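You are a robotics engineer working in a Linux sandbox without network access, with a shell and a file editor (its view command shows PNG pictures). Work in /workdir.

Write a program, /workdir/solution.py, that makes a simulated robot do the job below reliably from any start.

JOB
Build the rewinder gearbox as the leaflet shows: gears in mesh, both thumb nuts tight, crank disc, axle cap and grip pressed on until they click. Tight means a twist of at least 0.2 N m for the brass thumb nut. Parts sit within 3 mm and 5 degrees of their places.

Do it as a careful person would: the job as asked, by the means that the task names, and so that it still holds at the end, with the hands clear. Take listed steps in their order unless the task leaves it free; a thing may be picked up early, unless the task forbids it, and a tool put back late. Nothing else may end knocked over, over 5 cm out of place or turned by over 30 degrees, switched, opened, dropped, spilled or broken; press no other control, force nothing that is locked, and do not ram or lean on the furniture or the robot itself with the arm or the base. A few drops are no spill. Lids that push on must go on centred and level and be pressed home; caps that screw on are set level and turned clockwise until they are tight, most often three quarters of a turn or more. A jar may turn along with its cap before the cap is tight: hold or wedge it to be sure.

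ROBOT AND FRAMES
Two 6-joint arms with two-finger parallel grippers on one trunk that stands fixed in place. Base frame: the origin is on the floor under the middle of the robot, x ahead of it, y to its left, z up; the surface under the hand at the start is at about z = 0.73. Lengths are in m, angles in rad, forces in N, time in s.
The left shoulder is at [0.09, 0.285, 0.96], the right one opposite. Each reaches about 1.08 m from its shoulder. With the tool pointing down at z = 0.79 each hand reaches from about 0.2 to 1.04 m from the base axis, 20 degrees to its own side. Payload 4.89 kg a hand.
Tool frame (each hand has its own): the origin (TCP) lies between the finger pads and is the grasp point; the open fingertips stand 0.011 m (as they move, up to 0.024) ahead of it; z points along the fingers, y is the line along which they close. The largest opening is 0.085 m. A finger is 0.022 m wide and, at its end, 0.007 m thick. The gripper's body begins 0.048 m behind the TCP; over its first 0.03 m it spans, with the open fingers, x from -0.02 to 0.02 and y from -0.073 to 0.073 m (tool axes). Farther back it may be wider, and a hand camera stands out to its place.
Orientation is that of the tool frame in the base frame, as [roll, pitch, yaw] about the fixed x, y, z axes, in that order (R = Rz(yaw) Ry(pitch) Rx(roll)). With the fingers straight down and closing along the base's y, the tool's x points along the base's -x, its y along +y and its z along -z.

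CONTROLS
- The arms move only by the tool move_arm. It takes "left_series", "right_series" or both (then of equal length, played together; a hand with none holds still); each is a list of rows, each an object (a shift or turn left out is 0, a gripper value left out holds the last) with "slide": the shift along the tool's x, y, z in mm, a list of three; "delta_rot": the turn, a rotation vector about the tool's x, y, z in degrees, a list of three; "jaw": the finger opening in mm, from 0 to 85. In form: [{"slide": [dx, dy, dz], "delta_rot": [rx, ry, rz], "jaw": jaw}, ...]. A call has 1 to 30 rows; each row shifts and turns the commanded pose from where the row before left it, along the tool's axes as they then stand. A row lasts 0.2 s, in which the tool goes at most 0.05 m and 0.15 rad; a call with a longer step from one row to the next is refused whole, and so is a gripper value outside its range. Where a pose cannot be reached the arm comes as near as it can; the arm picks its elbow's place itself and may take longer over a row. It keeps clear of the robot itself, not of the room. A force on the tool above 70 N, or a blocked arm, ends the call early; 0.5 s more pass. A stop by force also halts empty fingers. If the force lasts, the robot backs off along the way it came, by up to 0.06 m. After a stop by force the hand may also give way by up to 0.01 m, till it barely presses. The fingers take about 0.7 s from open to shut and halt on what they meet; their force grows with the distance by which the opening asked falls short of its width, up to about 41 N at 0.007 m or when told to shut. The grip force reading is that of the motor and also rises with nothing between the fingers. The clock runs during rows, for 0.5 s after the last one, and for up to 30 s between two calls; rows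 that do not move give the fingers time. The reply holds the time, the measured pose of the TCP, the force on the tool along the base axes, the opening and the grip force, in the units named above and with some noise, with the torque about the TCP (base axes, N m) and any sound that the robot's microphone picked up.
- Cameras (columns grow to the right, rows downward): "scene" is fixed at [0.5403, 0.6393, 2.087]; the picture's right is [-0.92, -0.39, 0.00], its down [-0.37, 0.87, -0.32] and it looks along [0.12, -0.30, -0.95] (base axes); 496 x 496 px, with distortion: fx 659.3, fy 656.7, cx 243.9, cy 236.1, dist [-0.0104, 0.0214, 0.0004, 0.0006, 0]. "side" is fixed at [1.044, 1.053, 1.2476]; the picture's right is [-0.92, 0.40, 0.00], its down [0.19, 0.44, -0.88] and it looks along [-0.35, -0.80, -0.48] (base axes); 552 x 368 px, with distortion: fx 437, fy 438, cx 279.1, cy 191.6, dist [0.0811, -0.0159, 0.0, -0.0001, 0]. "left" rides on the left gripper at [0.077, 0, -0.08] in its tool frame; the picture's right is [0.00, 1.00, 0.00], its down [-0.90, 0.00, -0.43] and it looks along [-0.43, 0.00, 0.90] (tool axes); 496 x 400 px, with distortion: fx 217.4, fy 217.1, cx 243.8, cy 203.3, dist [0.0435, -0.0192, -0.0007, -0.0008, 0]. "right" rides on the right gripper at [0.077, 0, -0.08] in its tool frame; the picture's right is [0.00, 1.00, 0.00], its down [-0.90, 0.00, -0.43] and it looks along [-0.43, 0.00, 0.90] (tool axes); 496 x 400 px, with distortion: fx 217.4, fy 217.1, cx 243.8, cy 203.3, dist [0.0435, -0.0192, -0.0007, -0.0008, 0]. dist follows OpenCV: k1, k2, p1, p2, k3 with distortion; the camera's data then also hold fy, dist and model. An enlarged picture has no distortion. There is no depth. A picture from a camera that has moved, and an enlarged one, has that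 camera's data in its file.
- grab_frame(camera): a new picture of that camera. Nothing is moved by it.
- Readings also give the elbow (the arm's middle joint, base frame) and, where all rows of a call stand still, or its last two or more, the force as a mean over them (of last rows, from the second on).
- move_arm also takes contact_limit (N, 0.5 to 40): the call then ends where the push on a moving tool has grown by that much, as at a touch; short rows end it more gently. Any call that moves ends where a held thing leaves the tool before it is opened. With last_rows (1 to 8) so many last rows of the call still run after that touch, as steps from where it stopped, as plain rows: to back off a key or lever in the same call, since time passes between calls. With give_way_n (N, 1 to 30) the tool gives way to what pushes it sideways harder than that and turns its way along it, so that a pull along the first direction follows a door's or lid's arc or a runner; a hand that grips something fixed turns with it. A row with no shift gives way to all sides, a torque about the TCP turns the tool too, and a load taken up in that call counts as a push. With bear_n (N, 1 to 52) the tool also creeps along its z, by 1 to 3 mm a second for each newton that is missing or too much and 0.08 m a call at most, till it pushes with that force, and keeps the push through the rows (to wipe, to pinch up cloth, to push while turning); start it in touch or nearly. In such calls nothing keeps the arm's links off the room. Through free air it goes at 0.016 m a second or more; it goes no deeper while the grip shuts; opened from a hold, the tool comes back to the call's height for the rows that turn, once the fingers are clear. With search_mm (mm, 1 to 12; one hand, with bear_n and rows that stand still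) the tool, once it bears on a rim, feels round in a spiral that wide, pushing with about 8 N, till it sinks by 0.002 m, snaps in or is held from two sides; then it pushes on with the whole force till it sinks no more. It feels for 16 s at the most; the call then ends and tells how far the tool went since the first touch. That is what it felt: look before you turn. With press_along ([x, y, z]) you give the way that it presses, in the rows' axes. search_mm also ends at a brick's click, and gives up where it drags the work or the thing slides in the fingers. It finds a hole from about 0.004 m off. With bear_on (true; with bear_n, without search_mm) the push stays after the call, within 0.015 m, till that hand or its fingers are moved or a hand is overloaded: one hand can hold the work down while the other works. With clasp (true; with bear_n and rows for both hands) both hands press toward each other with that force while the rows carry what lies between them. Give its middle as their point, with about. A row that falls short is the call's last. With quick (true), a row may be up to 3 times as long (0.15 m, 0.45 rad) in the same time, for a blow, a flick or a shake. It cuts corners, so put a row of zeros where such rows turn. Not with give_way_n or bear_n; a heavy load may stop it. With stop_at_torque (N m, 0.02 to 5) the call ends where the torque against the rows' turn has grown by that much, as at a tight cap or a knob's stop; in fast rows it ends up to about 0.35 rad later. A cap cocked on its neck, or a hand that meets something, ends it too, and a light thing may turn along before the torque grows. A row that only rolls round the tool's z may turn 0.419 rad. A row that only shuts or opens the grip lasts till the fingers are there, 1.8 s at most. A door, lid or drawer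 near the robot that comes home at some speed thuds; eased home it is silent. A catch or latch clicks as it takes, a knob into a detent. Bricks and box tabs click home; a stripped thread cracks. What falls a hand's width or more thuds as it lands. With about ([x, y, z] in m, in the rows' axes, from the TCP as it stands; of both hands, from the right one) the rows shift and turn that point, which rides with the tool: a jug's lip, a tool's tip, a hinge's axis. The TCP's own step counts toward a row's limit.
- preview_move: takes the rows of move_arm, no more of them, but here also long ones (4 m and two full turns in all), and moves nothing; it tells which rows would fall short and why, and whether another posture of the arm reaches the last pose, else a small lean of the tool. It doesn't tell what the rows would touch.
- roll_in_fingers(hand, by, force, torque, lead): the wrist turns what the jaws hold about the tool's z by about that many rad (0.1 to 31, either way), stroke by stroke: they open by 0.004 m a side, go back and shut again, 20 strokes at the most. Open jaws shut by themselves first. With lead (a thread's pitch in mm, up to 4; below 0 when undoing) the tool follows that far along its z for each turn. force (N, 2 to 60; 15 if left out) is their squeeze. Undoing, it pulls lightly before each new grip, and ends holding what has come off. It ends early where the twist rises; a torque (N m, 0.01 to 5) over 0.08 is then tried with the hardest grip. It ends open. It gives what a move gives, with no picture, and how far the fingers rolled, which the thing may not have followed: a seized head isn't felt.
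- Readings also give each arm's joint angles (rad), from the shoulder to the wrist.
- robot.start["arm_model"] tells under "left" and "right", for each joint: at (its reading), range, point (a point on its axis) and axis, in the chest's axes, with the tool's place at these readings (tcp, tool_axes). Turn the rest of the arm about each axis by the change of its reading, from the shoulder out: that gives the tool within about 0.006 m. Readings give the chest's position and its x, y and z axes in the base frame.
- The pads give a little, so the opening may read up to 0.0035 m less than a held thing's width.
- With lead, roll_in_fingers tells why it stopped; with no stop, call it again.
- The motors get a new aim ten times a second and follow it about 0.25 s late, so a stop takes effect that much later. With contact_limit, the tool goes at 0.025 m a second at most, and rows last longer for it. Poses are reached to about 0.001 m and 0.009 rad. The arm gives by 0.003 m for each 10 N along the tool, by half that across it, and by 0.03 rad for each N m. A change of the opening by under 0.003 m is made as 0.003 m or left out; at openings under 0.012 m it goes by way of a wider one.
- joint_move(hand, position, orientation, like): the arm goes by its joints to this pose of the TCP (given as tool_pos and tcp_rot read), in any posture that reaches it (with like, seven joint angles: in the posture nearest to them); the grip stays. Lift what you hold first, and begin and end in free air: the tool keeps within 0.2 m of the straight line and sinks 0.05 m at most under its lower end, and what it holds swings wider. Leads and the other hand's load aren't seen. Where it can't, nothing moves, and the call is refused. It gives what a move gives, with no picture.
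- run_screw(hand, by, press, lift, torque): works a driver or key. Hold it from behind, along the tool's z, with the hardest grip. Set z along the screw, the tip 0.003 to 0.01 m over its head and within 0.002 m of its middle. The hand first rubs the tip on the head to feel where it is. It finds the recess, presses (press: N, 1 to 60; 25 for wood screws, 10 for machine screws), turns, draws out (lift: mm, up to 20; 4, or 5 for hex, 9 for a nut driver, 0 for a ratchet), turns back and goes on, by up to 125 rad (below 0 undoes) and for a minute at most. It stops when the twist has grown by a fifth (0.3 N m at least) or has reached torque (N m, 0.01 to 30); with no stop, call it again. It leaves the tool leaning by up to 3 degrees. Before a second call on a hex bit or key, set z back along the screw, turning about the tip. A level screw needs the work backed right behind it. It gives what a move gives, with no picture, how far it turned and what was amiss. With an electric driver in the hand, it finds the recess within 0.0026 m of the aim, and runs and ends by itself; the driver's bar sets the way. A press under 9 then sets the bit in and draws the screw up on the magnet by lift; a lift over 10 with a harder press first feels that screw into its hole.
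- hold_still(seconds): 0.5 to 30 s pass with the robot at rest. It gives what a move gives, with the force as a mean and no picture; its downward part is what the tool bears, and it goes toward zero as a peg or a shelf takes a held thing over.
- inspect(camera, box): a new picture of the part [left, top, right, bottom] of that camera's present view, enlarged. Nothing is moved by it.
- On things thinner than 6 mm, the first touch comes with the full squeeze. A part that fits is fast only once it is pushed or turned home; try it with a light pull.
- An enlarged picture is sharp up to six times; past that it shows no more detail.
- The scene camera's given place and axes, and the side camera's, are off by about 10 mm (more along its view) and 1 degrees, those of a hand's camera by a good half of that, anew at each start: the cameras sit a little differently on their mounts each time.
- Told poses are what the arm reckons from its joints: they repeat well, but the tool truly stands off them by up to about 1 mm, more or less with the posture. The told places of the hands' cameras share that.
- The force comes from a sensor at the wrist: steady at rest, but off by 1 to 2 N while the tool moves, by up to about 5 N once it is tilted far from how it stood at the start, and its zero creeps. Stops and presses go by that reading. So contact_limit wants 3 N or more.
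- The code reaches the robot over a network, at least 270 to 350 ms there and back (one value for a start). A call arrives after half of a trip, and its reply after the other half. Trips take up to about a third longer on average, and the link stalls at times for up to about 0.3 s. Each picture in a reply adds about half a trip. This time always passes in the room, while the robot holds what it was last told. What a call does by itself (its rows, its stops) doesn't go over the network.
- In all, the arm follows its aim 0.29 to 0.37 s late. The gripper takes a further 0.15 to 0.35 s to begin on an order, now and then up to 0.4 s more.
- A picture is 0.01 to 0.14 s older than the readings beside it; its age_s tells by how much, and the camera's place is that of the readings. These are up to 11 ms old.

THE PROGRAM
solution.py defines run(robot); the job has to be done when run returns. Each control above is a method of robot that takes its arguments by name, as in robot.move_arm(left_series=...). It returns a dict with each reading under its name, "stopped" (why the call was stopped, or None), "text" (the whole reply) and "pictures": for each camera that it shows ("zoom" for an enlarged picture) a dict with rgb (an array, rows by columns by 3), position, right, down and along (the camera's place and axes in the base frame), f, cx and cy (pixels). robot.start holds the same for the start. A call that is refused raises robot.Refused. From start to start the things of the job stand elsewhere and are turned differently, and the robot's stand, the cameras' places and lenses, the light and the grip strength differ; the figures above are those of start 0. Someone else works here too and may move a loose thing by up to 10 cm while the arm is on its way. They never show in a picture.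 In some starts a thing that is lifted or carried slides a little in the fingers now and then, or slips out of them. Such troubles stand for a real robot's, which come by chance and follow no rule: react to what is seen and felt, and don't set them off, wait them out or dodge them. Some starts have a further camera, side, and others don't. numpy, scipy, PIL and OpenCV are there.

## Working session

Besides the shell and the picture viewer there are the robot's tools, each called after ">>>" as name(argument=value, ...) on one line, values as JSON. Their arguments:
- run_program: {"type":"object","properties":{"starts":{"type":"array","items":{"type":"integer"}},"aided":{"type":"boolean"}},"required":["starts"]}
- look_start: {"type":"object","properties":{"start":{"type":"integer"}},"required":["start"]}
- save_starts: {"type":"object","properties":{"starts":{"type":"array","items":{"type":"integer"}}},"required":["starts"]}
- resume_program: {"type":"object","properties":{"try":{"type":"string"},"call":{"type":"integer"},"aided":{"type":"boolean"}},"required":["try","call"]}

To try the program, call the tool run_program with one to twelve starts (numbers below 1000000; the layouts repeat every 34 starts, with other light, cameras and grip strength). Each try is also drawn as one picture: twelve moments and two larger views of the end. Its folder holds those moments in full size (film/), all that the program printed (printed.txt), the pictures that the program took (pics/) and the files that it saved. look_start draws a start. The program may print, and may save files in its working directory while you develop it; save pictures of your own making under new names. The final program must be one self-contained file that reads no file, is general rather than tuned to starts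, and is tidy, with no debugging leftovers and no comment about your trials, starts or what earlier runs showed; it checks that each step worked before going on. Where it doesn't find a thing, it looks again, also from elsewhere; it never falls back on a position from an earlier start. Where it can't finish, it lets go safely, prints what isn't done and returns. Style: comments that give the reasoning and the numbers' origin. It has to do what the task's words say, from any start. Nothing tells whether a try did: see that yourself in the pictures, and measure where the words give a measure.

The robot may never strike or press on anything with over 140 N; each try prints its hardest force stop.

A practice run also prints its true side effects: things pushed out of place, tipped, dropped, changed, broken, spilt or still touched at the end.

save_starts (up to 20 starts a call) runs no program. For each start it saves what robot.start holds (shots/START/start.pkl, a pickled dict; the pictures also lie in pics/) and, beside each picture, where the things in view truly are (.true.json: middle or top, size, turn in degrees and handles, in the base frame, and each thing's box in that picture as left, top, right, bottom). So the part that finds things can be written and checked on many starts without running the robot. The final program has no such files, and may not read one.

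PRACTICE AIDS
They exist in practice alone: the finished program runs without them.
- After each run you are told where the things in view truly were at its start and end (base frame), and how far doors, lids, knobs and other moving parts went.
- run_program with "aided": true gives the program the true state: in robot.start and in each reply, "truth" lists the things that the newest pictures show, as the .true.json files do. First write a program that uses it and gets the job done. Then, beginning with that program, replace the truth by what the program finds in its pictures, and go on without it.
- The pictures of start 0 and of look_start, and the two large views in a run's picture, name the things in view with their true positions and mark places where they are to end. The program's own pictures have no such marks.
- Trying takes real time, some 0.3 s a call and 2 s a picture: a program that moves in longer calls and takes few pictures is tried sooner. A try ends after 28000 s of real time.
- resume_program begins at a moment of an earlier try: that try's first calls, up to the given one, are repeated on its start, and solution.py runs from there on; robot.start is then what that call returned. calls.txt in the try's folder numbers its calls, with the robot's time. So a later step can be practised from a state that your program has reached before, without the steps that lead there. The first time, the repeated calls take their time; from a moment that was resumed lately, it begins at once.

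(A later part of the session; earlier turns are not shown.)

```bash
cd /workdir && wc -l src/*.py x/*.py w/*.py && cat src/10_maths.py src/20_shapes.py src/25_kit.py
```

```text
    83 src/10_maths.py
   126 src/20_shapes.py
    80 src/25_kit.py
   281 src/30_vision.py
   189 src/35_finding.py
   173 src/40_arm.py
   331 src/50_bench.py
    76 src/60_eye.py
   302 src/70_worker.py
   179 src/80_handler.py
   138 src/90_builder.py
    85 x/dev.py
    44 x/e1.py
    21 x/e2.py
    13 x/e3.py
    17 x/e4.py
    59 x/lib0.py
     5 x/p0.py
    11 x/p1.py
    10 x/r1.py
     2 x/r2.py
    17 w/a1.py
    18 w/a2.py
     9 w/a3.py
    36 w/a4.py
    37 w/a5.py
    32 w/a6.py
    43 w/a7.py
    19 w/b1.py
    24 w/b2.py
    26 w/b3.py
    47 w/c1.py
    11 w/c2.py
     7 w/c3.py
     5 w/common.py
    23 w/d1.py
    26 w/d2.py
    10 w/d3.py
    12 w/d4.py
     9 w/e1.py
     7 w/ed.py
    17 w/f1.py
    14 w/f2.py
     4 w/mk.py
    14 w/mont.py
    10 w/tab.py
    15 w/viz.py
  2717 total
import functools
import itertools

import cv2
import numpy as np
from scipy.optimize import least_squares
from scipy.spatial.transform import Rotation

MM = 0.001
DEG = np.pi / 180
EX, EY, UP = np.eye(3)


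# ---------------------------------------------------------------------------
# Geometry
# ---------------------------------------------------------------------------

def unit(v):
    return v / np.maximum(np.linalg.norm(v, axis=-1, keepdims=True), 1e-12)


def turn(vector):
    """Rotation matrix of a rotation vector."""
    return cv2.Rodrigues(np.asarray(vector, float))[0]


def turn_vector(matrix):
    return Rotation.from_matrix(matrix).as_rotvec()


def angle_between(a, b):
    return float(np.arccos(np.clip(unit(a) @ unit(b), -1, 1)))


def swing(a, b):
    """The smallest rotation that takes direction a to direction b."""
    axis = np.cross(a, b)
    if np.linalg.norm(axis) < 1e-9:
        axis = np.cross(a, EX if abs(a[0]) < 0.9 else EY)
    return turn(unit(axis) * angle_between(a, b))


def wrap(angle):
    return (angle + np.pi) % (2 * np.pi) - np.pi


def level(angle):
    """Horizontal unit vector with this bearing."""
    return np.array([np.cos(angle), np.sin(angle), 0.0])


def bearing(v):
    return float(np.arctan2(v[1], v[0]))


class Pose:
    """A rigid frame. pose(points) maps its points to the parent frame."""

    def __init__(self, p=(0, 0, 0), R=np.eye(3)):
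        self.p = np.array(p, float)
        self.R = np.array(R, float)

    def __call__(self, points):
        return np.asarray(points) @ self.R.T + self.p

    def __matmul__(self, other):
        return Pose(self(other.p), self.R @ other.R)

    def local(self, points):
        return (np.asarray(points) - self.p) @ self.R

    def inverse(self):
        return Pose(-self.R.T @ self.p, self.R.T)

    def shifted(self, by):
        return Pose(self.p + by, self.R)

    def turned(self, rotation, about):
        return Pose(about + rotation @ (self.p - about), rotation @ self.R)

    @property
    def axis(self):
        return self.R[:, 2]


# ---------------------------------------------------------------------------
# Shapes: what the cameras look for and what the hand must keep clear of
# ---------------------------------------------------------------------------

class Shape:
    """A part made of upright drums and boxes, with the edges that show on it.

    All arguments are in mm, in the part's own frame (z = 0 at its foot).
    drums: (x, y, radius, z0, z1)      solids whose rims and sides are edges
    boxes: (x, y, half x, half y, z0, z1)
    rings: (x, y, radius, z)           further circles: bores and painted dots
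    teeth: (count, root radius, tip radius, z0, z1) of a gear's wheel
    bulk:  drums that hide things but have no clean edges (pinions, domes)
    """

    def __init__(self, tint, drums=(), boxes=(), rings=(), teeth=None, bulk=()):
        self.tint = tint
        self.drums = np.array(drums, float).reshape(-1, 5) * MM
        self.boxes = np.array(boxes, float).reshape(-1, 6) * MM
        self.rings = np.array(rings, float).reshape(-1, 4) * MM
        self.solids = np.vstack([self.drums, np.array(bulk, float).reshape(-1, 5) * MM])
        self.teeth = teeth
        if teeth:
            _, root, tip, z0, z1 = teeth
            self.solids = np.vstack([self.solids, np.array([0, 0, (root + tip) / 2, z0, z1]) * MM])
        self.hulls = [np.vstack([circle(x, y, r, z, 16)[0] for z in (z0, z1)])
                      for x, y, r, z0, z1 in self.solids]
        self.hulls += [np.array(list(itertools.product((x - a, x + a), (y - b, y + b), (z0, z1))))
                       for x, y, a, b, z0, z1 in self.boxes]
        self.corners = np.vstack(self.hulls)
        self.low, self.high = self.corners.min(axis=0) - 2.5 * MM, self.corners.max(axis=0) + 2.5 * MM
        self.height = self.corners[:, 2].max()
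        self.middle = np.array([0, 0, self.height / 2])
        self.radius = teeth[2] * MM if teeth else np.hypot(*self.corners[:, :2].T).max()
        self.extent = np.hypot(self.radius, self.height / 2)
        self._creases = {}

    def creases(self, step, with_teeth):
        """Points and tangents of the edges that do not depend on the viewpoint."""
        if (step, with_teeth) not in self._creases:
            rims = [(x, y, r, z) for x, y, r, z0, z1 in self.drums for z in (z0, z1)]
            found = [circle(x, y, r, z, max(12, int(2 * np.pi * r / step)))
                     for x, y, r, z in [*rims, *self.rings]]
            for x, y, a, b, z0, z1 in self.boxes:
                loop = [(x - a, y - b), (x + a, y - b), (x + a, y + b), (x - a, y + b)]
                for (c, d), z in itertools.product(zip(loop, loop[1:] + loop[:1]), (z0, z1)):
                    found.append(line((*c, z), (*d, z), step))
            if self.teeth and with_teeth:
                found += tooth_edges(*self.teeth)
            self._creases[step, with_teeth] = [np.vstack(a) for a in zip(*found)]
        return self._creases[step, with_teeth]

    def edges(self, eye, step, with_teeth=True):
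        """Points and tangents of the edges that can be seen from eye."""
        found = [self.creases(step, with_teeth)]
        for x, y, r, z0, z1 in self.drums:
            away = np.hypot(eye[0] - x, eye[1] - y)
            if away > 1.3 * r:
                for side in (-1, 1):
                    at = r * level(bearing(eye - (x, y, 0)) + side * np.arccos(r / away))
                    found.append(line(at + (x, y, z0), at + (x, y, z1), step))
        points, tangents = (np.vstack(a) for a in zip(*found))
        seen = ~self.hides(points, eye, -0.06 * MM)
        return points[seen], tangents[seen]

    def hides(self, points, eye, margin):
        """Which points have a solid, grown by margin, between them and eye."""
        ray = eye - points
        ray[np.abs(ray) < 1e-9] = 1e-9

        def slab(k, low, high):
            a = (low - margin - points[:, k, None]) / ray[:, k, None]
            b = (high + margin - points[:, k, None]) / ray[:, k, None]
            return np.minimum(a, b), np.maximum(a, b)

        def cut(*spans):
            enter = np.max([s[0] for s in spans], axis=0)
            leave = np.min([s[1] for s in spans], axis=0)
            return ((enter < leave) & (leave > 0) & (enter < 1)).any(axis=1)

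        x, y, r, z0, z1 = self.solids.T
        dx, dy = points[:, :1] - x, points[:, 1:2] - y
        square = (ray[:, :2] ** 2).sum(axis=1, keepdims=True)
        nearest = -(dx * ray[:, :1] + dy * ray[:, 1:2]) / square
        half = np.sqrt(np.maximum(nearest ** 2 - (dx ** 2 + dy ** 2 - (r + margin) ** 2) / square, 0))
        hidden = cut((nearest - half, nearest + half), slab(2, z0, z1))
        x, y, a, b, z0, z1 = self.boxes.T
        return hidden | cut(slab(0, x - a, x + a), slab(1, y - b, y + b), slab(2, z0, z1))

    def distance(self, points):
        """Signed distance of points (own frame) from the solids."""
        px, py, pz = (points[..., k, None] for k in range(3))
        x, y, r, z0, z1 = self.solids.T
        if self.teeth:
            r = np.append(r[:-1], self.radius)
        gaps = [[np.hypot(px - x, py - y) - r, np.maximum(z0 - pz, pz - z1)]]
        x, y, a, b, z0, z1 = self.boxes.T
        gaps.append([np.abs(px - x) - a, np.abs(py - y) - b, np.maximum(z0 - pz, pz - z1)])
        each = [np.linalg.norm(np.maximum(g, 0), axis=0) + np.minimum(np.max(g, axis=0), 0) for g in gaps]
        return np.concatenate(each, axis=-1).min(axis=-1)


def circle(x, y, r, z, count):
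    a = np.arange(count) * 2 * np.pi / count
    return (np.c_[x + r * np.cos(a), y + r * np.sin(a), np.full(count, z)],
            np.c_[-np.sin(a), np.cos(a), np.zeros(count)])


def line(start, end, step):
    start, end = np.array(start, float), np.array(end, float)
    count = max(1, round(np.linalg.norm(end - start) / step))
    share = (np.arange(count)[:, None] + 0.5) / count
    return start + share * (end - start), np.tile(unit(end - start), (count, 1))


def tooth_edges(count, root, tip, z0, z1):
    """Flanks of a wheel's teeth on its two faces, and the root circle between them."""
    outline = [((root + 0.5, 1.3), (root + 2.0, 1.3)), ((tip - 2.0, 1.15), (tip - 0.3, 0.45))]
    found = []
    for k, z in itertools.product(range(count), (z0, z1)):
        spin = turn(UP * 2 * np.pi * k / count) * MM
        for ((r0, w0), (r1, w1)), side in itertools.product(outline, (-1, 1)):
            found.append(line(spin @ (r0, side * w0, z), spin @ (r1, side * w1, z), 2 * MM))
    return found


# ---------------------------------------------------------------------------
# The kit. Sizes (mm) were measured in enlarged pictures of the hand's camera.
# ---------------------------------------------------------------------------

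class Kind(Shape):
    """A sort of part: its shape, how many there are, and where the pads may take it.

    holds: (size between the pads, and the heights between which it has that size).
    A reversible part is the same either way up; a round one has no front.
    """

    def __init__(self, name, tint, holds=(), count=1, reversible=False, round=True, **shape):
        super().__init__(tint, **shape)
        self.name, self.count, self.reversible, self.round = name, count, reversible, round
        self.holds = np.array(holds, float) * MM
        # The lean from which it safely falls back on its foot: 30 degrees short of tipping.
        foot = np.hypot(*self.corners[self.corners[:, 2] < MM, :2].T).max(initial=0)
        self.steadiness = max(np.arctan2(foot, self.height / 2) - 30 * DEG, 0)
        self.skin = np.vstack([self.corners, self.creases(6 * MM, False)[0]])


def gear(tint, hub=(), pinion=True):
    """A wheel of 24 teeth under a pinion of 10, and on some a hub (radius, top)."""
    holds = [(51.4, 0.8, 7.3)] + ([(2 * r, 17, top) for r, top in hub] or [(22.7, 8, 15.5)])
    return Kind(f'{tint} gear', tint, holds, teeth=(24, 21.35, 25.7, 0.85, 7.2),
                drums=[(0, 0, 21.35, 0, 7.9), (0, 0, 7.3, 7.9, 17)] + [(0, 0, r, 17, top) for r, top in hub],
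                rings=[(0, 0, 2.68, z) for z in (0, hub[0][1] if hub else 17)],
                bulk=[(0, 0, 11, 8, 15.5)] * pinion)


def tube(name, tint, radius, height, bore, count=1):
    return Kind(name, tint, [(2 * radius, 0, height)], count, reversible=True,
                drums=[(0, 0, radius, 0, height)], rings=[(0, 0, bore, 0), (0, 0, bore, height)])


def knob(name, tint, seam, shoulder):
    """A tube that a dome of 3 mm closes at the top. A seam shows where the bore ends."""
    return Kind(name, tint, [(13, 0, shoulder)], drums=[(0, 0, 6.5, 0, shoulder)],
                rings=[(0, 0, 2.7, 0), (0, 0, 6.5, seam)],
                bulk=[(0, 0, 5, shoulder, shoulder + 1.5), (0, 0, 3, shoulder, shoulder + 3)])


PINS = (-51.75, -17.25, 17.25, 51.75)     # along the base, from the red dot to the blue one
PIN_TIPS = (55, 55, 55, 70)
STUDS = (-103.75, 103.75)
STUD_TIP = 62
CRANK = 17.5                              # the crank pin's distance from the disc's middle
DOT_TINTS = ('red', 'yellow', 'green', 'blue')

BASE = Kind('base', 'grey', [(70, 2, 8)], round=False, boxes=[(0, 0, 118, 35, 3, 8)],
            drums=[(x, 0, 6.9, 8, 9) for x in PINS] + [(x, 0, 3, 8, STUD_TIP - 1.3) for x in STUDS]
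            + [(x, 0, 2.5, 9, tip - 1) for x, tip in zip(PINS, PIN_TIPS)],
            rings=[(x, -30, 3.3, 8) for x in PINS], bulk=[(x, 0, 3, 0, 3) for x in STUDS])
BRIDGE = Kind('bridge', 'grey', [(28, 0, 6)], round=False, boxes=[(0, 0, 116, 14, 0, 6)],
              rings=[(x, 0, 3.25, 6) for x in STUDS] + [(x, 0, 2.7, 6) for x in PINS[:3]]
              + [(PINS[3], 0, 7.7, 6), (68.8, 0, 3.3, 6)])
RED, YELLOW, GREEN = gear('red', [(5.9, 36)]), gear('yellow', [(5.9, 27)]), gear('green')
BLUE = gear('blue', [(5.5, 27)], pinion=False)
SHORT, MEDIUM, TALL = (tube(f'{size} spacer', 'white', 7, height, 2.65)
                       for size, height in (('short', 9), ('medium', 18), ('tall', 27)))
PILLAR = tube('pillar', 'black', 8, 38, 3.27, count=2)
NUT = Kind('thumb nut', 'brass', [(24.5, 3.5, 12.6)], count=2, drums=[(0, 0, 12.25, 3.5, 12.7)],
           rings=[(0, 0, 3.25, 13), (0, 0, 3.25, 0)], bulk=[(0, 0, 6, 0, 3.5)])
DISC = Kind('crank disc', 'orange', [(48, 0, 9)], round=False,
            drums=[(0, 0, 24, 0, 9), (CRANK, 0, 2.9, 9, 27.3)], rings=[(0, 0, 5.65, z) for z in (0, 9)])
CAP = knob('axle cap', 'red', 6.9, 10)
GRIP = knob('grip', 'purple', 19.6, 24)
# Large parts come first, so that a small one is not looked for on top of them.
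# From afar the three spacers all look like the medium one.
LOOSE_KINDS = (BRIDGE, RED, YELLOW, GREEN, BLUE, DISC, NUT, PILLAR, GRIP, CAP, MEDIUM)

# The work place: a board 12 mm thick, the leaflet that leans away behind it, and the two
# rests that hold the bridge 9 mm over the board. The leaflet's frame is in the board's.
BOARD = Kind('board', 'tan', round=False, boxes=[(0, 0, 350, 150, 0, 12)])
LEAFLET = Kind('leaflet', 'white', boxes=[(0, 0, 215, 3, 0, 305)])
LEAFLET_FOOT = Pose((0, 0.172, 0), turn(-EX * 30 * DEG))
RESTS = Kind('bridge rests', 'grey', boxes=[(x, 0, 5, 21, -9, 0) for x in (-59, 59)])
TABLE_HEIGHT = 0.73
```

```bash
cd /workdir && cat src/40_arm.py
```

```text
# ---------------------------------------------------------------------------
# The arm: its reach, the room that the hand takes, and its moves
# ---------------------------------------------------------------------------

class Trouble(Exception):
    """A move or a look did not work out; the caller looks again and makes a new try."""


SHOULDER = np.array([0.06, 0.42, 0.96])   # the left arm's first axis (arm_model), at chest height
DOWNWARD = np.diag([-1.0, 1, -1])         # fingers down, the hand's camera toward the base's -x
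# The hand's camera as the robot tells it, in the tool's frame, and its lens.
HAND_CAMERA = Pose(np.array([76.8, 0, -79.55]) * MM, turn(-EY * 25.5 * DEG) @ turn(UP * np.pi / 2))
OPEN = 85 * MM
STRETCH = 0.812                           # a little under the 0.817 m of the straight arm


def pointing(heading, tilt=(0, 0, 0)):
    """Tool axes: pointing down with the camera opposite to heading, then tilted (rotation vector)."""
    return turn(tilt) @ turn(UP * heading) @ DOWNWARD


def tilt_and_heading(R):
    tilt = swing(-UP, R[:, 2])
    return turn_vector(tilt), bearing(-(tilt.T @ R)[:, 0])


class Posture:
    """The left arm's wrist for a tool pose. The three link lengths are those of arm_model."""

    def __init__(self, tool):
        self.wrist = tool.p - 0.242 * tool.axis
        out = self.wrist - SHOULDER
        self.azimuth = bearing(out) + np.arcsin(min(0.134 / np.hypot(*out[:2]), 1))
        across = level(self.azimuth + np.pi / 2)
        link = unit(np.cross(tool.axis, across))
        self.bend = self.wrist - 0.1 * link
        self.forearm = self.bend + 0.134 * across
        self.stretch = np.linalg.norm(self.forearm - SHOULDER)
        self.roll = np.arctan2(np.cross(link, tool.R[:, 0]) @ tool.axis, -tool.R[:, 0] @ link)
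        self.inward = -tool.axis @ level(self.azimuth)

    def possible(self, spare=0.0):
        """The last joint turns 3.05 rad either way."""
        return (0.24 + spare < self.stretch < STRETCH - spare and abs(self.roll) < 2.9 - 20 * spare
                and self.inward < 0.6)


def blend(start, end, step, turn_step):
    """Poses after start up to end, on a straight line, turning the way the wrist allows."""
    (tilt0, heading0), (tilt1, heading1) = tilt_and_heading(start.R), tilt_and_heading(end.R)
    a, b = Posture(start), Posture(end)
    allowed = b.roll - a.roll + b.azimuth - a.azimuth
    sweep = allowed + wrap(heading1 - heading0 - allowed)
    count = max(np.linalg.norm(end.p - start.p) / step, (abs(sweep) + np.linalg.norm(tilt1 - tilt0)) / turn_step)
    return [Pose(start.p + s * (end.p - start.p), pointing(heading0 + s * sweep, tilt0 + s * (tilt1 - tilt0)))
            for s in np.linspace(0, 1, int(count) + 2)[1:]]


def fingertip(opening):
    """How far the tips stand ahead of the TCP: they swing on links 57 mm long."""
    return np.sqrt((57.15 * MM) ** 2 - (opening / 2 - 5.3 * MM) ** 2) - 32.4 * MM


@functools.lru_cache(maxsize=None)
def hand_shape(opening_mm):
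    """Body, pads, their backs and the knuckles, in the tool's frame."""
    gap, tip = opening_mm / 2, fingertip(opening_mm * MM) / MM
    boxes = [(0, 0, 21, 73, -80, -48), (0, 0, 38, 42, -150, -80), (-45, 0, 13, 14, -122, -81)]
    for side in (-1, 1):
        boxes += [(0, side * (gap + 3.6), 11, 3.6, tip - 37.5, tip),
                  (0, side * (gap + 10), 8, 3.5, tip - 45, tip - 5),
                  (0, side * (gap + 16), 20, 16, -48, tip - 36)]
    return Shape('black', boxes=boxes)


@functools.lru_cache(maxsize=None)
def hand_balls(opening_mm):
    """Centres and radii of balls that cover the hand: fine on the fingers, coarse farther back."""
    centres, radii = [], []
    camera_and_bracket = np.array([(86, 0, 19, 16, -116, -77), (52, 0, 18, 12, -125, -95)]) * MM
    for x, y, a, b, z0, z1 in [*hand_shape(opening_mm).boxes, *camera_and_bracket]:
        step = 3.7 * MM if a < 12 * MM else 9 * MM if z1 > -0.079 else 16 * MM
        low, high = np.array([x - a, y - b, z0]), np.array([x + a, y + b, z1])
        axes = [np.linspace(p, q, int(np.ceil((q - p) / step)) + 1) for p, q in zip(low, high)]
        grid = np.array(np.meshgrid(*axes)).reshape(3, -1).T
        skin = grid[(np.isclose(grid, low) | np.isclose(grid, high)).any(axis=1)]
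        centres.append(skin)
        radii.append(np.full(len(skin), 0.0 if a < 12 * MM else 0.4 * step))
    return np.vstack(centres), np.concatenate(radii)


def arm_balls(tool, opening):
    """Balls (base frame) that cover the hand, the wrist and the end of the forearm."""
    centres, radii = hand_balls(round(opening / MM))
    at = Posture(tool)
    joints = [tool.p - 0.16 * tool.axis, at.wrist, at.bend, at.forearm, 0.7 * at.forearm + 0.3 * SHOULDER]
    links = np.vstack([np.linspace(a, b, 5) for a, b in zip(joints, joints[1:])])
    return np.vstack([tool(centres), links]), np.concatenate([radii, np.full(len(links), 0.062)])


class Arm:
    """Moves by poses. The controls take steps from the commanded pose, so that is kept as aim."""

    def __init__(self, robot, side):
        self.robot, self.side = robot, side
        self.heard = ''
        self.read(robot.start)
        self.aim = self.pose

    def read(self, reply):
        turned = Rotation.from_euler('xyz', reply[f'{self.side}_tcp_rot']).as_matrix()
        self.pose = Pose(reply[f'{self.side}_tool_pos'], turned)
        self.force = np.array(reply[f'{self.side}_wrist_force'])
        self.moment = np.array(reply[f'{self.side}_moment'])
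        self.opening = reply[f'{self.side}_width']
        self.stopped = reply['stopped']
        self.heard += ''.join(line for line in reply['text'].splitlines() if line.startswith('heard'))

    def play(self, path, jaw=None, **options):
        """One row for each pose. Returns whether all of them ran."""
        for first in range(0, len(path), 30):
            rows = []
            for pose in path[first:first + 30]:
                rows.append({'slide': (self.aim.local(pose.p) / MM).tolist(),
                             'delta_rot': (turn_vector(self.aim.R.T @ pose.R) / DEG).tolist()})
                self.aim = pose
            if jaw is not None:
                rows[0]['jaw'] = float(np.clip(jaw / MM, 0, 85))
            self.read(self.robot.move_arm(**{f'{self.side}_series': rows}, **options))
            if self.stopped or 'bear_n' in options:
                self.aim = self.pose
            if self.stopped:
                return False
        return True

    def move(self, *goals, jaw=None, step=0.04):
        """Through free air, by way of each goal. A row may be 0.05 m and 0.15 rad long."""
        path = []
        for goal in goals:
            # The arm lags its aim; a row at rest keeps it from cutting the corner.
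            path += blend(path[-1] if path else self.aim, goal, step, 0.135) + [goal]
        if not self.play(path, jaw):
            raise Trouble(self.stopped)
        # The arm is good to 1 mm and 0.009 rad. What the readings differ by beyond
        # that is an error of the kept aim; below it, it is mostly the joints' play.
        off, askew = self.pose.p - self.aim.p, turn_vector(self.pose.R @ self.aim.R.T)
        miss = max(np.linalg.norm(off) / (1.3 * MM), np.linalg.norm(askew) / 0.012)
        share = 1.0 if miss > 1 else 0.25
        self.aim = Pose(self.aim.p + share * off, turn(share * askew) @ self.aim.R)
        return miss

    def go(self, *goals, **how):
        """Like move, but makes sure that the last goal is reached."""
        if self.move(*goals, **how) > 1 and self.move(goals[-1], **how) > 1 and self.move(goals[-1], **how) > 2.5:
            raise Trouble('the arm does not get there')

    def feel(self, shift, limit, step=3 * MM):
        """Go straight by shift, or till the push has grown by limit. Returns the way left to go."""
        start, length = self.aim, np.linalg.norm(shift)
        path = [start.shifted(s * shift) for s in np.linspace(0, 1, int(length / step) + 2)[1:]]
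        if self.play(path, contact_limit=limit):
            return 0.0
        if 'as much as was asked' not in self.stopped:
            raise Trouble(self.stopped)
        # After a touch the commanded pose stays on the line, as far along as the tool got.
        gone = (self.pose.p - start.p) @ unit(shift)
        self.aim = start.shifted(gone * unit(shift))
        return max(length - gone, 0.01 * MM)

    def set_jaw(self, opening):
        self.play([self.aim], jaw=opening)
```

```bash
cd /workdir && cat src/50_bench.py
```

```text
# ---------------------------------------------------------------------------
# The bench: where everything is, and how much room that leaves the hand
# ---------------------------------------------------------------------------

class Thing:
    """A part at a pose. It is sure once it has been seen from close by."""

    def __init__(self, kind, pose, sure=True):
        self.kind, self.pose, self.sure = kind, pose, sure
        self.views = []           # the close views in which it was seen

    @property
    def middle(self):
        return self.pose(self.kind.middle)

    @property
    def margin(self):
        """The room to leave: close views are good to 0.5 mm, the scene camera's to about 6 mm."""
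        return (1.2 if self.sure else 12 if self.kind is LEAFLET else 6) * MM

    @property
    def tilt(self):
        return angle_between(self.pose.axis, UP)


class Bench:
    def __init__(self, board, base):
        self.board, self.base = Thing(BOARD, board), Thing(BASE, base)
        self.rests = []
        self.loose = []
        self.mounted = []

    @property
    def table(self):
        return self.board.pose.p[2]

    @property
    def top(self):
        return self.table + BOARD.height

    def things(self):
        leaflet = Thing(LEAFLET, self.board.pose @ LEAFLET_FOOT, sure=False)
        return [self.board, leaflet, self.base, *self.rests, *self.mounted, *self.loose]

    def near(self, point, distance):
        return [t for t in self.things() if t.kind.distance(t.pose.local(point)) < distance]

    def built(self, kind):
        return next(t for t in [self.base, *self.mounted] if t.kind is kind)

    def base_is_at(self, pose):
        change = pose @ self.base.pose.inverse()
        for thing in [self.base, *self.mounted]:
            thing.pose = change @ thing.pose

    def gaps(self, centres, radii=0.0, skip=(), floor=True, enough=20 * MM):
        """The room that each ball has beyond the things' margins, up to enough."""
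        radii = np.broadcast_to(radii, centres.shape[:-1])
        gaps = np.full(radii.shape, enough)
        if floor:
            gaps = np.minimum(gaps, centres[..., 2] - radii - self.table - self.board.margin)
        for thing in self.things():
            if thing in skip or (thing is self.board and not floor):
                continue
            local = thing.pose.local(centres)
            reach = (radii + enough + thing.margin)[..., None]
            near = ((local > thing.kind.low - reach) & (local < thing.kind.high + reach)).all(axis=-1)
            if near.any():
                gaps[near] = np.minimum(gaps[near], thing.kind.distance(local[near]) - radii[near] - thing.margin)
        return gaps

    def room(self, tool, opening, **how):
        return self.gaps(*arm_balls(tool, opening), **how).min()

    def free_spots(self, skip=()):
        """Places on the board, the best first: roomy, near the base, and in reach from straight above."""
        x, y = np.meshgrid(np.arange(-310, 311, 20), np.arange(-115, 86, 20))
        spots = self.board.pose(np.c_[x.ravel() * MM, y.ravel() * MM, np.full(x.size, BOARD.height)])
        out = np.linalg.norm((spots - SHOULDER)[:, :2], axis=1)
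        spots = spots[(out > 0.42) & (out < 0.86)]
        room = self.gaps(spots + UP * 8 * MM, skip=skip, floor=False, enough=70 * MM)
        worth = room - 0.05 * np.linalg.norm(spots - self.base.middle, axis=1)
        return spots[np.argsort(-worth)]


# ---------------------------------------------------------------------------
# Planning: how to take a part, and where to set it down
# ---------------------------------------------------------------------------

BACK_OFF = 40 * MM                    # the last stretch to a part runs along the fingers
LEANS = (-56 * DEG, 36 * DEG)         # beyond these the hand's body, or its camera, meets the table


def backed(tool, distance):
    return tool.shifted(-distance * tool.axis)


def leaning(heading, lean):
    """Tool axes, turned about the closing line; a positive lean lowers the hand's camera."""
    return pointing(heading) @ turn(-EY * lean)


def finger_ends(opening, width):
    """Points on the fingers' ends at this opening, as far ahead as they get on closing to width."""
    gap, tip = opening / 2, fingertip(width)
    ends = [(x * MM, side * (gap + y * MM), tip) for x in (-11, -5, 0, 5, 11) for y in (0, 7) for side in (-1, 1)]
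    ends += [(x * MM, side * (gap + y * MM), tip - 8 * MM) for x in (-11, 11) for y in (0, 7) for side in (-1, 1)]
    backs = [(x * MM, side * (gap + 13.5 * MM), tip - 5 * MM) for x in (-8, 8) for side in (-1, 1)]
    return np.array(ends + backs)


class Grasp:
    """A tool pose on a part. lean is the tool's lean for setting the part down again."""

    def __init__(self, tool, width, opening, lean, cost):
        self.tool, self.width, self.opening, self.lean, self.cost = tool, width, opening, lean, cost
        self.held = None          # the part's pose in the tool's frame as the pads shut on it


def centred(kind, held):
    """A part's pose in the tool's frame once the pads have shut on it: midway between them, and flat to them."""
    if abs(held.axis[1]) < 0.3:
        held = held.turned(swing(held.axis, held.axis * (1, 0, 1)), held(kind.middle))
    return held.shifted(-EY * held(kind.middle)[1])


def grasp_turns(bench, thing, straight):
    """(tool axes, width between the pads, heights of the hold) for all ways to take a part from above."""
    kind, axis = thing.kind, thing.pose.axis
    if kind.tint == 'grey':
        first = thing.pose.R[:, 1]
    else:
        first = unit(np.cross(axis, bench.board.pose.R[:, 0] if abs(axis[2]) > 0.99 else UP))
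    ways = [(turn(axis * spin * DEG) @ first, -axis, hold[0], hold[1:])
            for spin in range(0, 360, 180 if kind.tint == 'grey' else 15) for hold in kind.holds]
    if not straight and abs(axis[2]) < 0.4 and kind.height > kind.radius:
        # A tube that lies along the board's edge leaves room for a finger only at its ends.
        ways += [(side * level(bearing(axis) + skew), -UP,
                  kind.height * np.cos(skew) + 2 * kind.radius * abs(np.sin(skew)),
                  kind.height / 2 + np.array([-3, 3]) * MM * np.cos(skew) ** 2)
                 for side in (-1, 1) for skew in np.arange(-42, 43, 7) * DEG]
    leans = [0] if straight else np.arange(-180, 180, 7.5) * DEG
    for (closing, along, width, band), lean in itertools.product(ways, leans):
        z = along * np.cos(lean) + np.cross(closing, along) * np.sin(lean)
        if z[2] <= -np.cos(LEANS[0]) and abs(closing[2]) < 0.55:
            yield np.c_[np.cross(closing, z), closing, z], width, band


def landing(thing, axis):
    """For a part whose axis lies so in the tool: (tool lean, longest fall, cost) to set it down.

    The hand can turn a part by about 90 degrees between taking it and setting it down. So
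    one that lies is stood up in one go, and one that is upside down is first laid on its side.
    """
    if abs(axis[1]) > 0.7:
        return 0.0, 5 * MM, 70
    if thing.kind.reversible and axis[2] > 0:
        axis = -axis
    wanted = np.arctan2(-axis[0], -axis[2])
    lean = np.clip(wanted, *LEANS)
    if abs(wanted - lean) <= thing.kind.steadiness + 2 * DEG:
        return lean, MM + thing.kind.steadiness / DEG * MM / 4, abs(wanted - lean) / (4 * DEG)
    wanted -= np.sign(wanted) * np.pi / 2
    lean = np.clip(wanted, *LEANS)
    return lean, 6 * MM, (30 if thing.tilt > 110 * DEG else 60) + abs(wanted - lean) / DEG


def grasps(bench, thing, straight, play):
    """Grasps that the fingertips have room for when they stand play wider than the part, the best first.

    A straight grasp is along the part's axis.
    """
    kind = thing.kind
    aside, depth = (a.ravel() * MM for a in np.meshgrid([0] if straight else np.arange(-9, 10, 1.5),
                                                        np.arange(-12, 14, 0.5 if straight else 1)))
    found = []
    for R, width, band in grasp_turns(bench, thing, straight):
        anchor, tip = thing.pose(UP * band.mean()), fingertip(width)
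        places = np.c_[aside, 0 * aside, tip - depth]        # of the anchor, in the tool's frame
        tool = Pose(anchor - R @ (0, 0, tip), R)
        if not (Posture(tool).possible(0.003) and Posture(backed(tool, BACK_OFF)).possible(0.003)):
            continue
        # The hold is the length of the line of touch that lies well within the pads (22 mm wide).
        touch = places[:, None] + (thing.pose(np.outer(np.linspace(*band, 9), UP)) - anchor) @ R
        inside = np.minimum(11 * MM - np.abs(touch[..., 0]), tip - touch[..., 2])
        hold = ramp(inside, 0, 4 * MM).mean(axis=1) * np.ptp(band)
        lean, longest, cost = (0.0, np.inf, 0.0) if straight else landing(thing, thing.pose.axis @ R)
        opening = min(width + play, OPEN)
        ends = finger_ends(opening, width)
        up = leaning(0, lean)[2]
        fall = ((thing.pose(kind.corners) - anchor) @ R @ up).min() + places @ up - (ends @ up).min() + MM
        fall = np.maximum(fall, 0) * (not straight)
        costs = cost + (fall - 0.8 * np.minimum(hold, 14 * MM) + 0.15 * np.abs(aside) + 0.03 * depth) / MM
        # A part that is to be seated keeps 3 mm of its foot free of the fingers.
        footed = (depth + 3 * MM <= band.mean()) | (not straight or kind.tint == 'grey')
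        able = np.nonzero((hold > 2.2 * MM) & (fall <= longest) & footed)[0]
        if kind.teeth:
            # The pads must shut on this stretch, and not on a wider one below it.
            shut = anchor + (finger_ends(width + 3 * MM, width) - places[able, None]) @ R.T
            able = able[kind.distance(thing.pose.local(shut)).min(axis=1) > 0.7 * MM]
        able = able[bench.gaps(anchor + (ends - places[able, None]) @ R.T, enough=0.0).min(axis=1) >= 0]
        if len(able):
            k = able[costs[able].argmin()]
            tool = Pose(anchor - R @ places[k], R)
            effort = (angle_between(tool.axis, -UP) + abs(lean)) / (12 * DEG) + 0.3 * Posture(tool).roll ** 2
            found.append(Grasp(tool, width, opening, lean, costs[k] + effort))
    return sorted(found, key=lambda grasp: grasp.cost)


def approach_room(bench, thing, grasp):
    """The room beside other things on the way in, or less than 0 where the hand would touch anything."""
    stations = [backed(grasp.tool, d * MM) for d in (0, 8, 16, 28, 40)]
    if bench.room(grasp.tool, grasp.width, skip=[thing]) < -0.2 * MM:
        return -1
    if any(bench.room(tool, grasp.opening) < -0.2 * MM for tool in stations):
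        return -1
    return min(bench.room(tool, grasp.opening, skip=[thing], floor=False) for tool in stations[:3])


def plan_grasp(bench, thing, straight, onward, whim):
    """The best grasp, or None. onward(grasp) is the cost of what follows it, or None if that can't be done.

    whim() adds a little chance, so that a grasp that has failed is not simply repeated.
    """
    for play in (12 * MM, 5 * MM):
        good = []
        for grasp in grasps(bench, thing, straight, play):
            if len(good) >= 12 or (good and grasp.cost > good[0][1].cost + 12):
                break
            room = approach_room(bench, thing, grasp)
            further = onward(grasp) if room >= 0 else None
            if further is not None:
                good.append((grasp.cost + further + 0.6 * max(8 - room / MM, 0) + whim(), grasp))
        if good:
            return min(good, key=lambda g: g[0])[1]
    return None


def can_stand_up(bench, kind, pose, skip):
    """Whether the hand could come in leaning from the top end of a part that lay so."""
    for side in (1, -1) if kind.reversible else (1,):
        tool = backed(Pose(pose(kind.middle), leaning(bearing(-side * pose.axis), LEANS[1])), 32 * MM)
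        if Posture(tool).possible(0.02) and bench.room(tool, 40 * MM, skip=skip, floor=False) > 8 * MM:
            return True
    return False


def plan_set_down(bench, kind, held, width, lean, skip=()):
    """A tool pose at which the held part, or else a fingertip, just meets a free place on the board."""
    opening = min(width + 12 * MM, OPEN)
    for spot in bench.free_spots(skip)[:80:2]:
        outward = Posture(Pose(spot, DOWNWARD)).azimuth
        for turned in np.array([90, -90, 60, -60, 120, -120, 30, -30, 0, 150, -150]) * DEG:
            R = leaning(outward + (turned if abs(lean) > 10 * DEG else turned - np.pi / 2), lean)
            lowest = min((held(kind.corners) @ R[2]).min(), (finger_ends(opening, width) @ R[2]).min() - MM)
            tool = Pose(spot - R @ held(kind.middle) * (1, 1, 0) - UP * lowest, R)
            stations = [tool, backed(tool, BACK_OFF), tool.shifted(UP * BACK_OFF)]
            if (all(Posture(s).possible(0.01) for s in stations) and bench.room(tool, opening, skip=skip) > -MM
                    and all(bench.room(s, opening, skip=skip, floor=False) > 8 * MM for s in stations)
                    and (abs(R[2] @ held.axis) > 0.7 or can_stand_up(bench, kind, tool @ held, skip))):
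                return tool
    return None


class Seat:
    """Where a part belongs: at x along its bearer, on a pin. All heights are in mm over the bearer's foot.

    foot: of the part when it is home. tip: of the highest pin that it passes over.
    mouth: where the close fit begins. stop: where it stays till it is screwed or pressed home.
    """

    def __init__(self, kind, x, foot, tip, mouth=None, stop=None, bearer=BASE):
        self.kind, self.bearer = kind, bearer
        self.place = Pose(np.array([x, 0, foot]) * MM)
        self.rise, self.entry, self.rest = ((z - foot) * MM for z in (tip, mouth or tip, stop or foot))

    def pose(self, bench):
        return bench.built(self.bearer).pose @ self.place


def plan_seating(bench, seat, held, width):
    """(cost, the part's pose in its seat, the height at which to let go) for the best turn of the hand."""
    pose, opening, options = seat.pose(bench), min(width + 8 * MM, OPEN), []
    held = Pose(held.p, swing(held.axis, -UP) @ held.R)
    start = bearing(bench.base.pose.R[:, 1]) - bearing((pose.R @ held.R.T)[:, 1])
    for spin in start + np.arange(0, 360, 15) * DEG if seat.kind.round else [0.0]:
        turned = pose.turned(turn(UP * spin), pose.p)
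        tool = turned @ held.inverse()
        if not all(Posture(tool.shifted(UP * z)).possible(0.004) for z in (0, seat.rise + 25 * MM)):
            continue
        # The camera sees most of the base when the fingers close across it.
        across = abs(tool.R[:, 1] @ bench.base.pose.R[:, 1])
        options.append((8 * (1 - across) + 0.3 * Posture(tool).roll ** 2, turned, tool))
    found = None
    for cost, turned, tool in sorted(options, key=lambda o: o[0]):
        # Where the fingers have no room to go all the way, the part is let go once it is 12 mm on its pin.
        for lift in np.arange(0, max(seat.rise - 12 * MM, MM), 2 * MM):
            if found and cost + 0.3 * lift / MM >= found[0]:
                break
            if all(bench.room(tool.shifted(UP * lift), w) >= 0 for w in (width, opening)):
                found = (cost + 0.3 * lift / MM, turned, lift)
    return found


def in_reach(base, spare):
    """Whether the hand can stand upright over both studs, as high as it does with a pillar."""
    tools = [Pose(base((x * MM, 0, 0.15)), DOWNWARD) for x in STUDS]
    return all(Posture(tool).stretch < STRETCH - spare for tool in tools)


def plan_shift(bench, grasp, skip, farthest):
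    """(cost, new pose) of the smallest shift and turn of the base that bring it in reach and meet nothing."""
    base, options = bench.base.pose, []
    toward = bearing(SHOULDER - base.p)
    for length, way, spin in itertools.product(np.arange(5 * MM, farthest + MM, 5 * MM), np.arange(-75, 76, 15),
                                               np.arange(-24, 25, 4)):
        shift = length * level(toward + way * DEG)
        if in_reach(base.turned(turn(UP * spin * DEG), base.p).shifted(shift), 9 * MM):
            options.append((length / MM + 1.2 * abs(spin), shift, spin * DEG))
    skip = [bench.base, *bench.mounted, *skip]
    for cost, shift, spin in sorted(options, key=lambda o: o[0]):
        poses = [base.turned(turn(UP * spin * s), base.p).shifted(shift * s) for s in (1, 0.7, 0.35)]
        tools = [pose @ base.inverse() @ grasp.tool for pose in poses]
        if ((np.abs(bench.board.pose.local(poses[0](BASE.corners))[:, :2]) < BOARD.boxes[0, 2:4]).all()
                and all(bench.gaps(pose(BASE.skin), skip=skip, floor=False).min() > 5 * MM for pose in poses)
                and all(Posture(tool).possible(0.004) and bench.room(tool, OPEN, skip=skip, floor=False) > 3 * MM
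                        for tool in tools)):
            return cost, poses[0]
    return None
```

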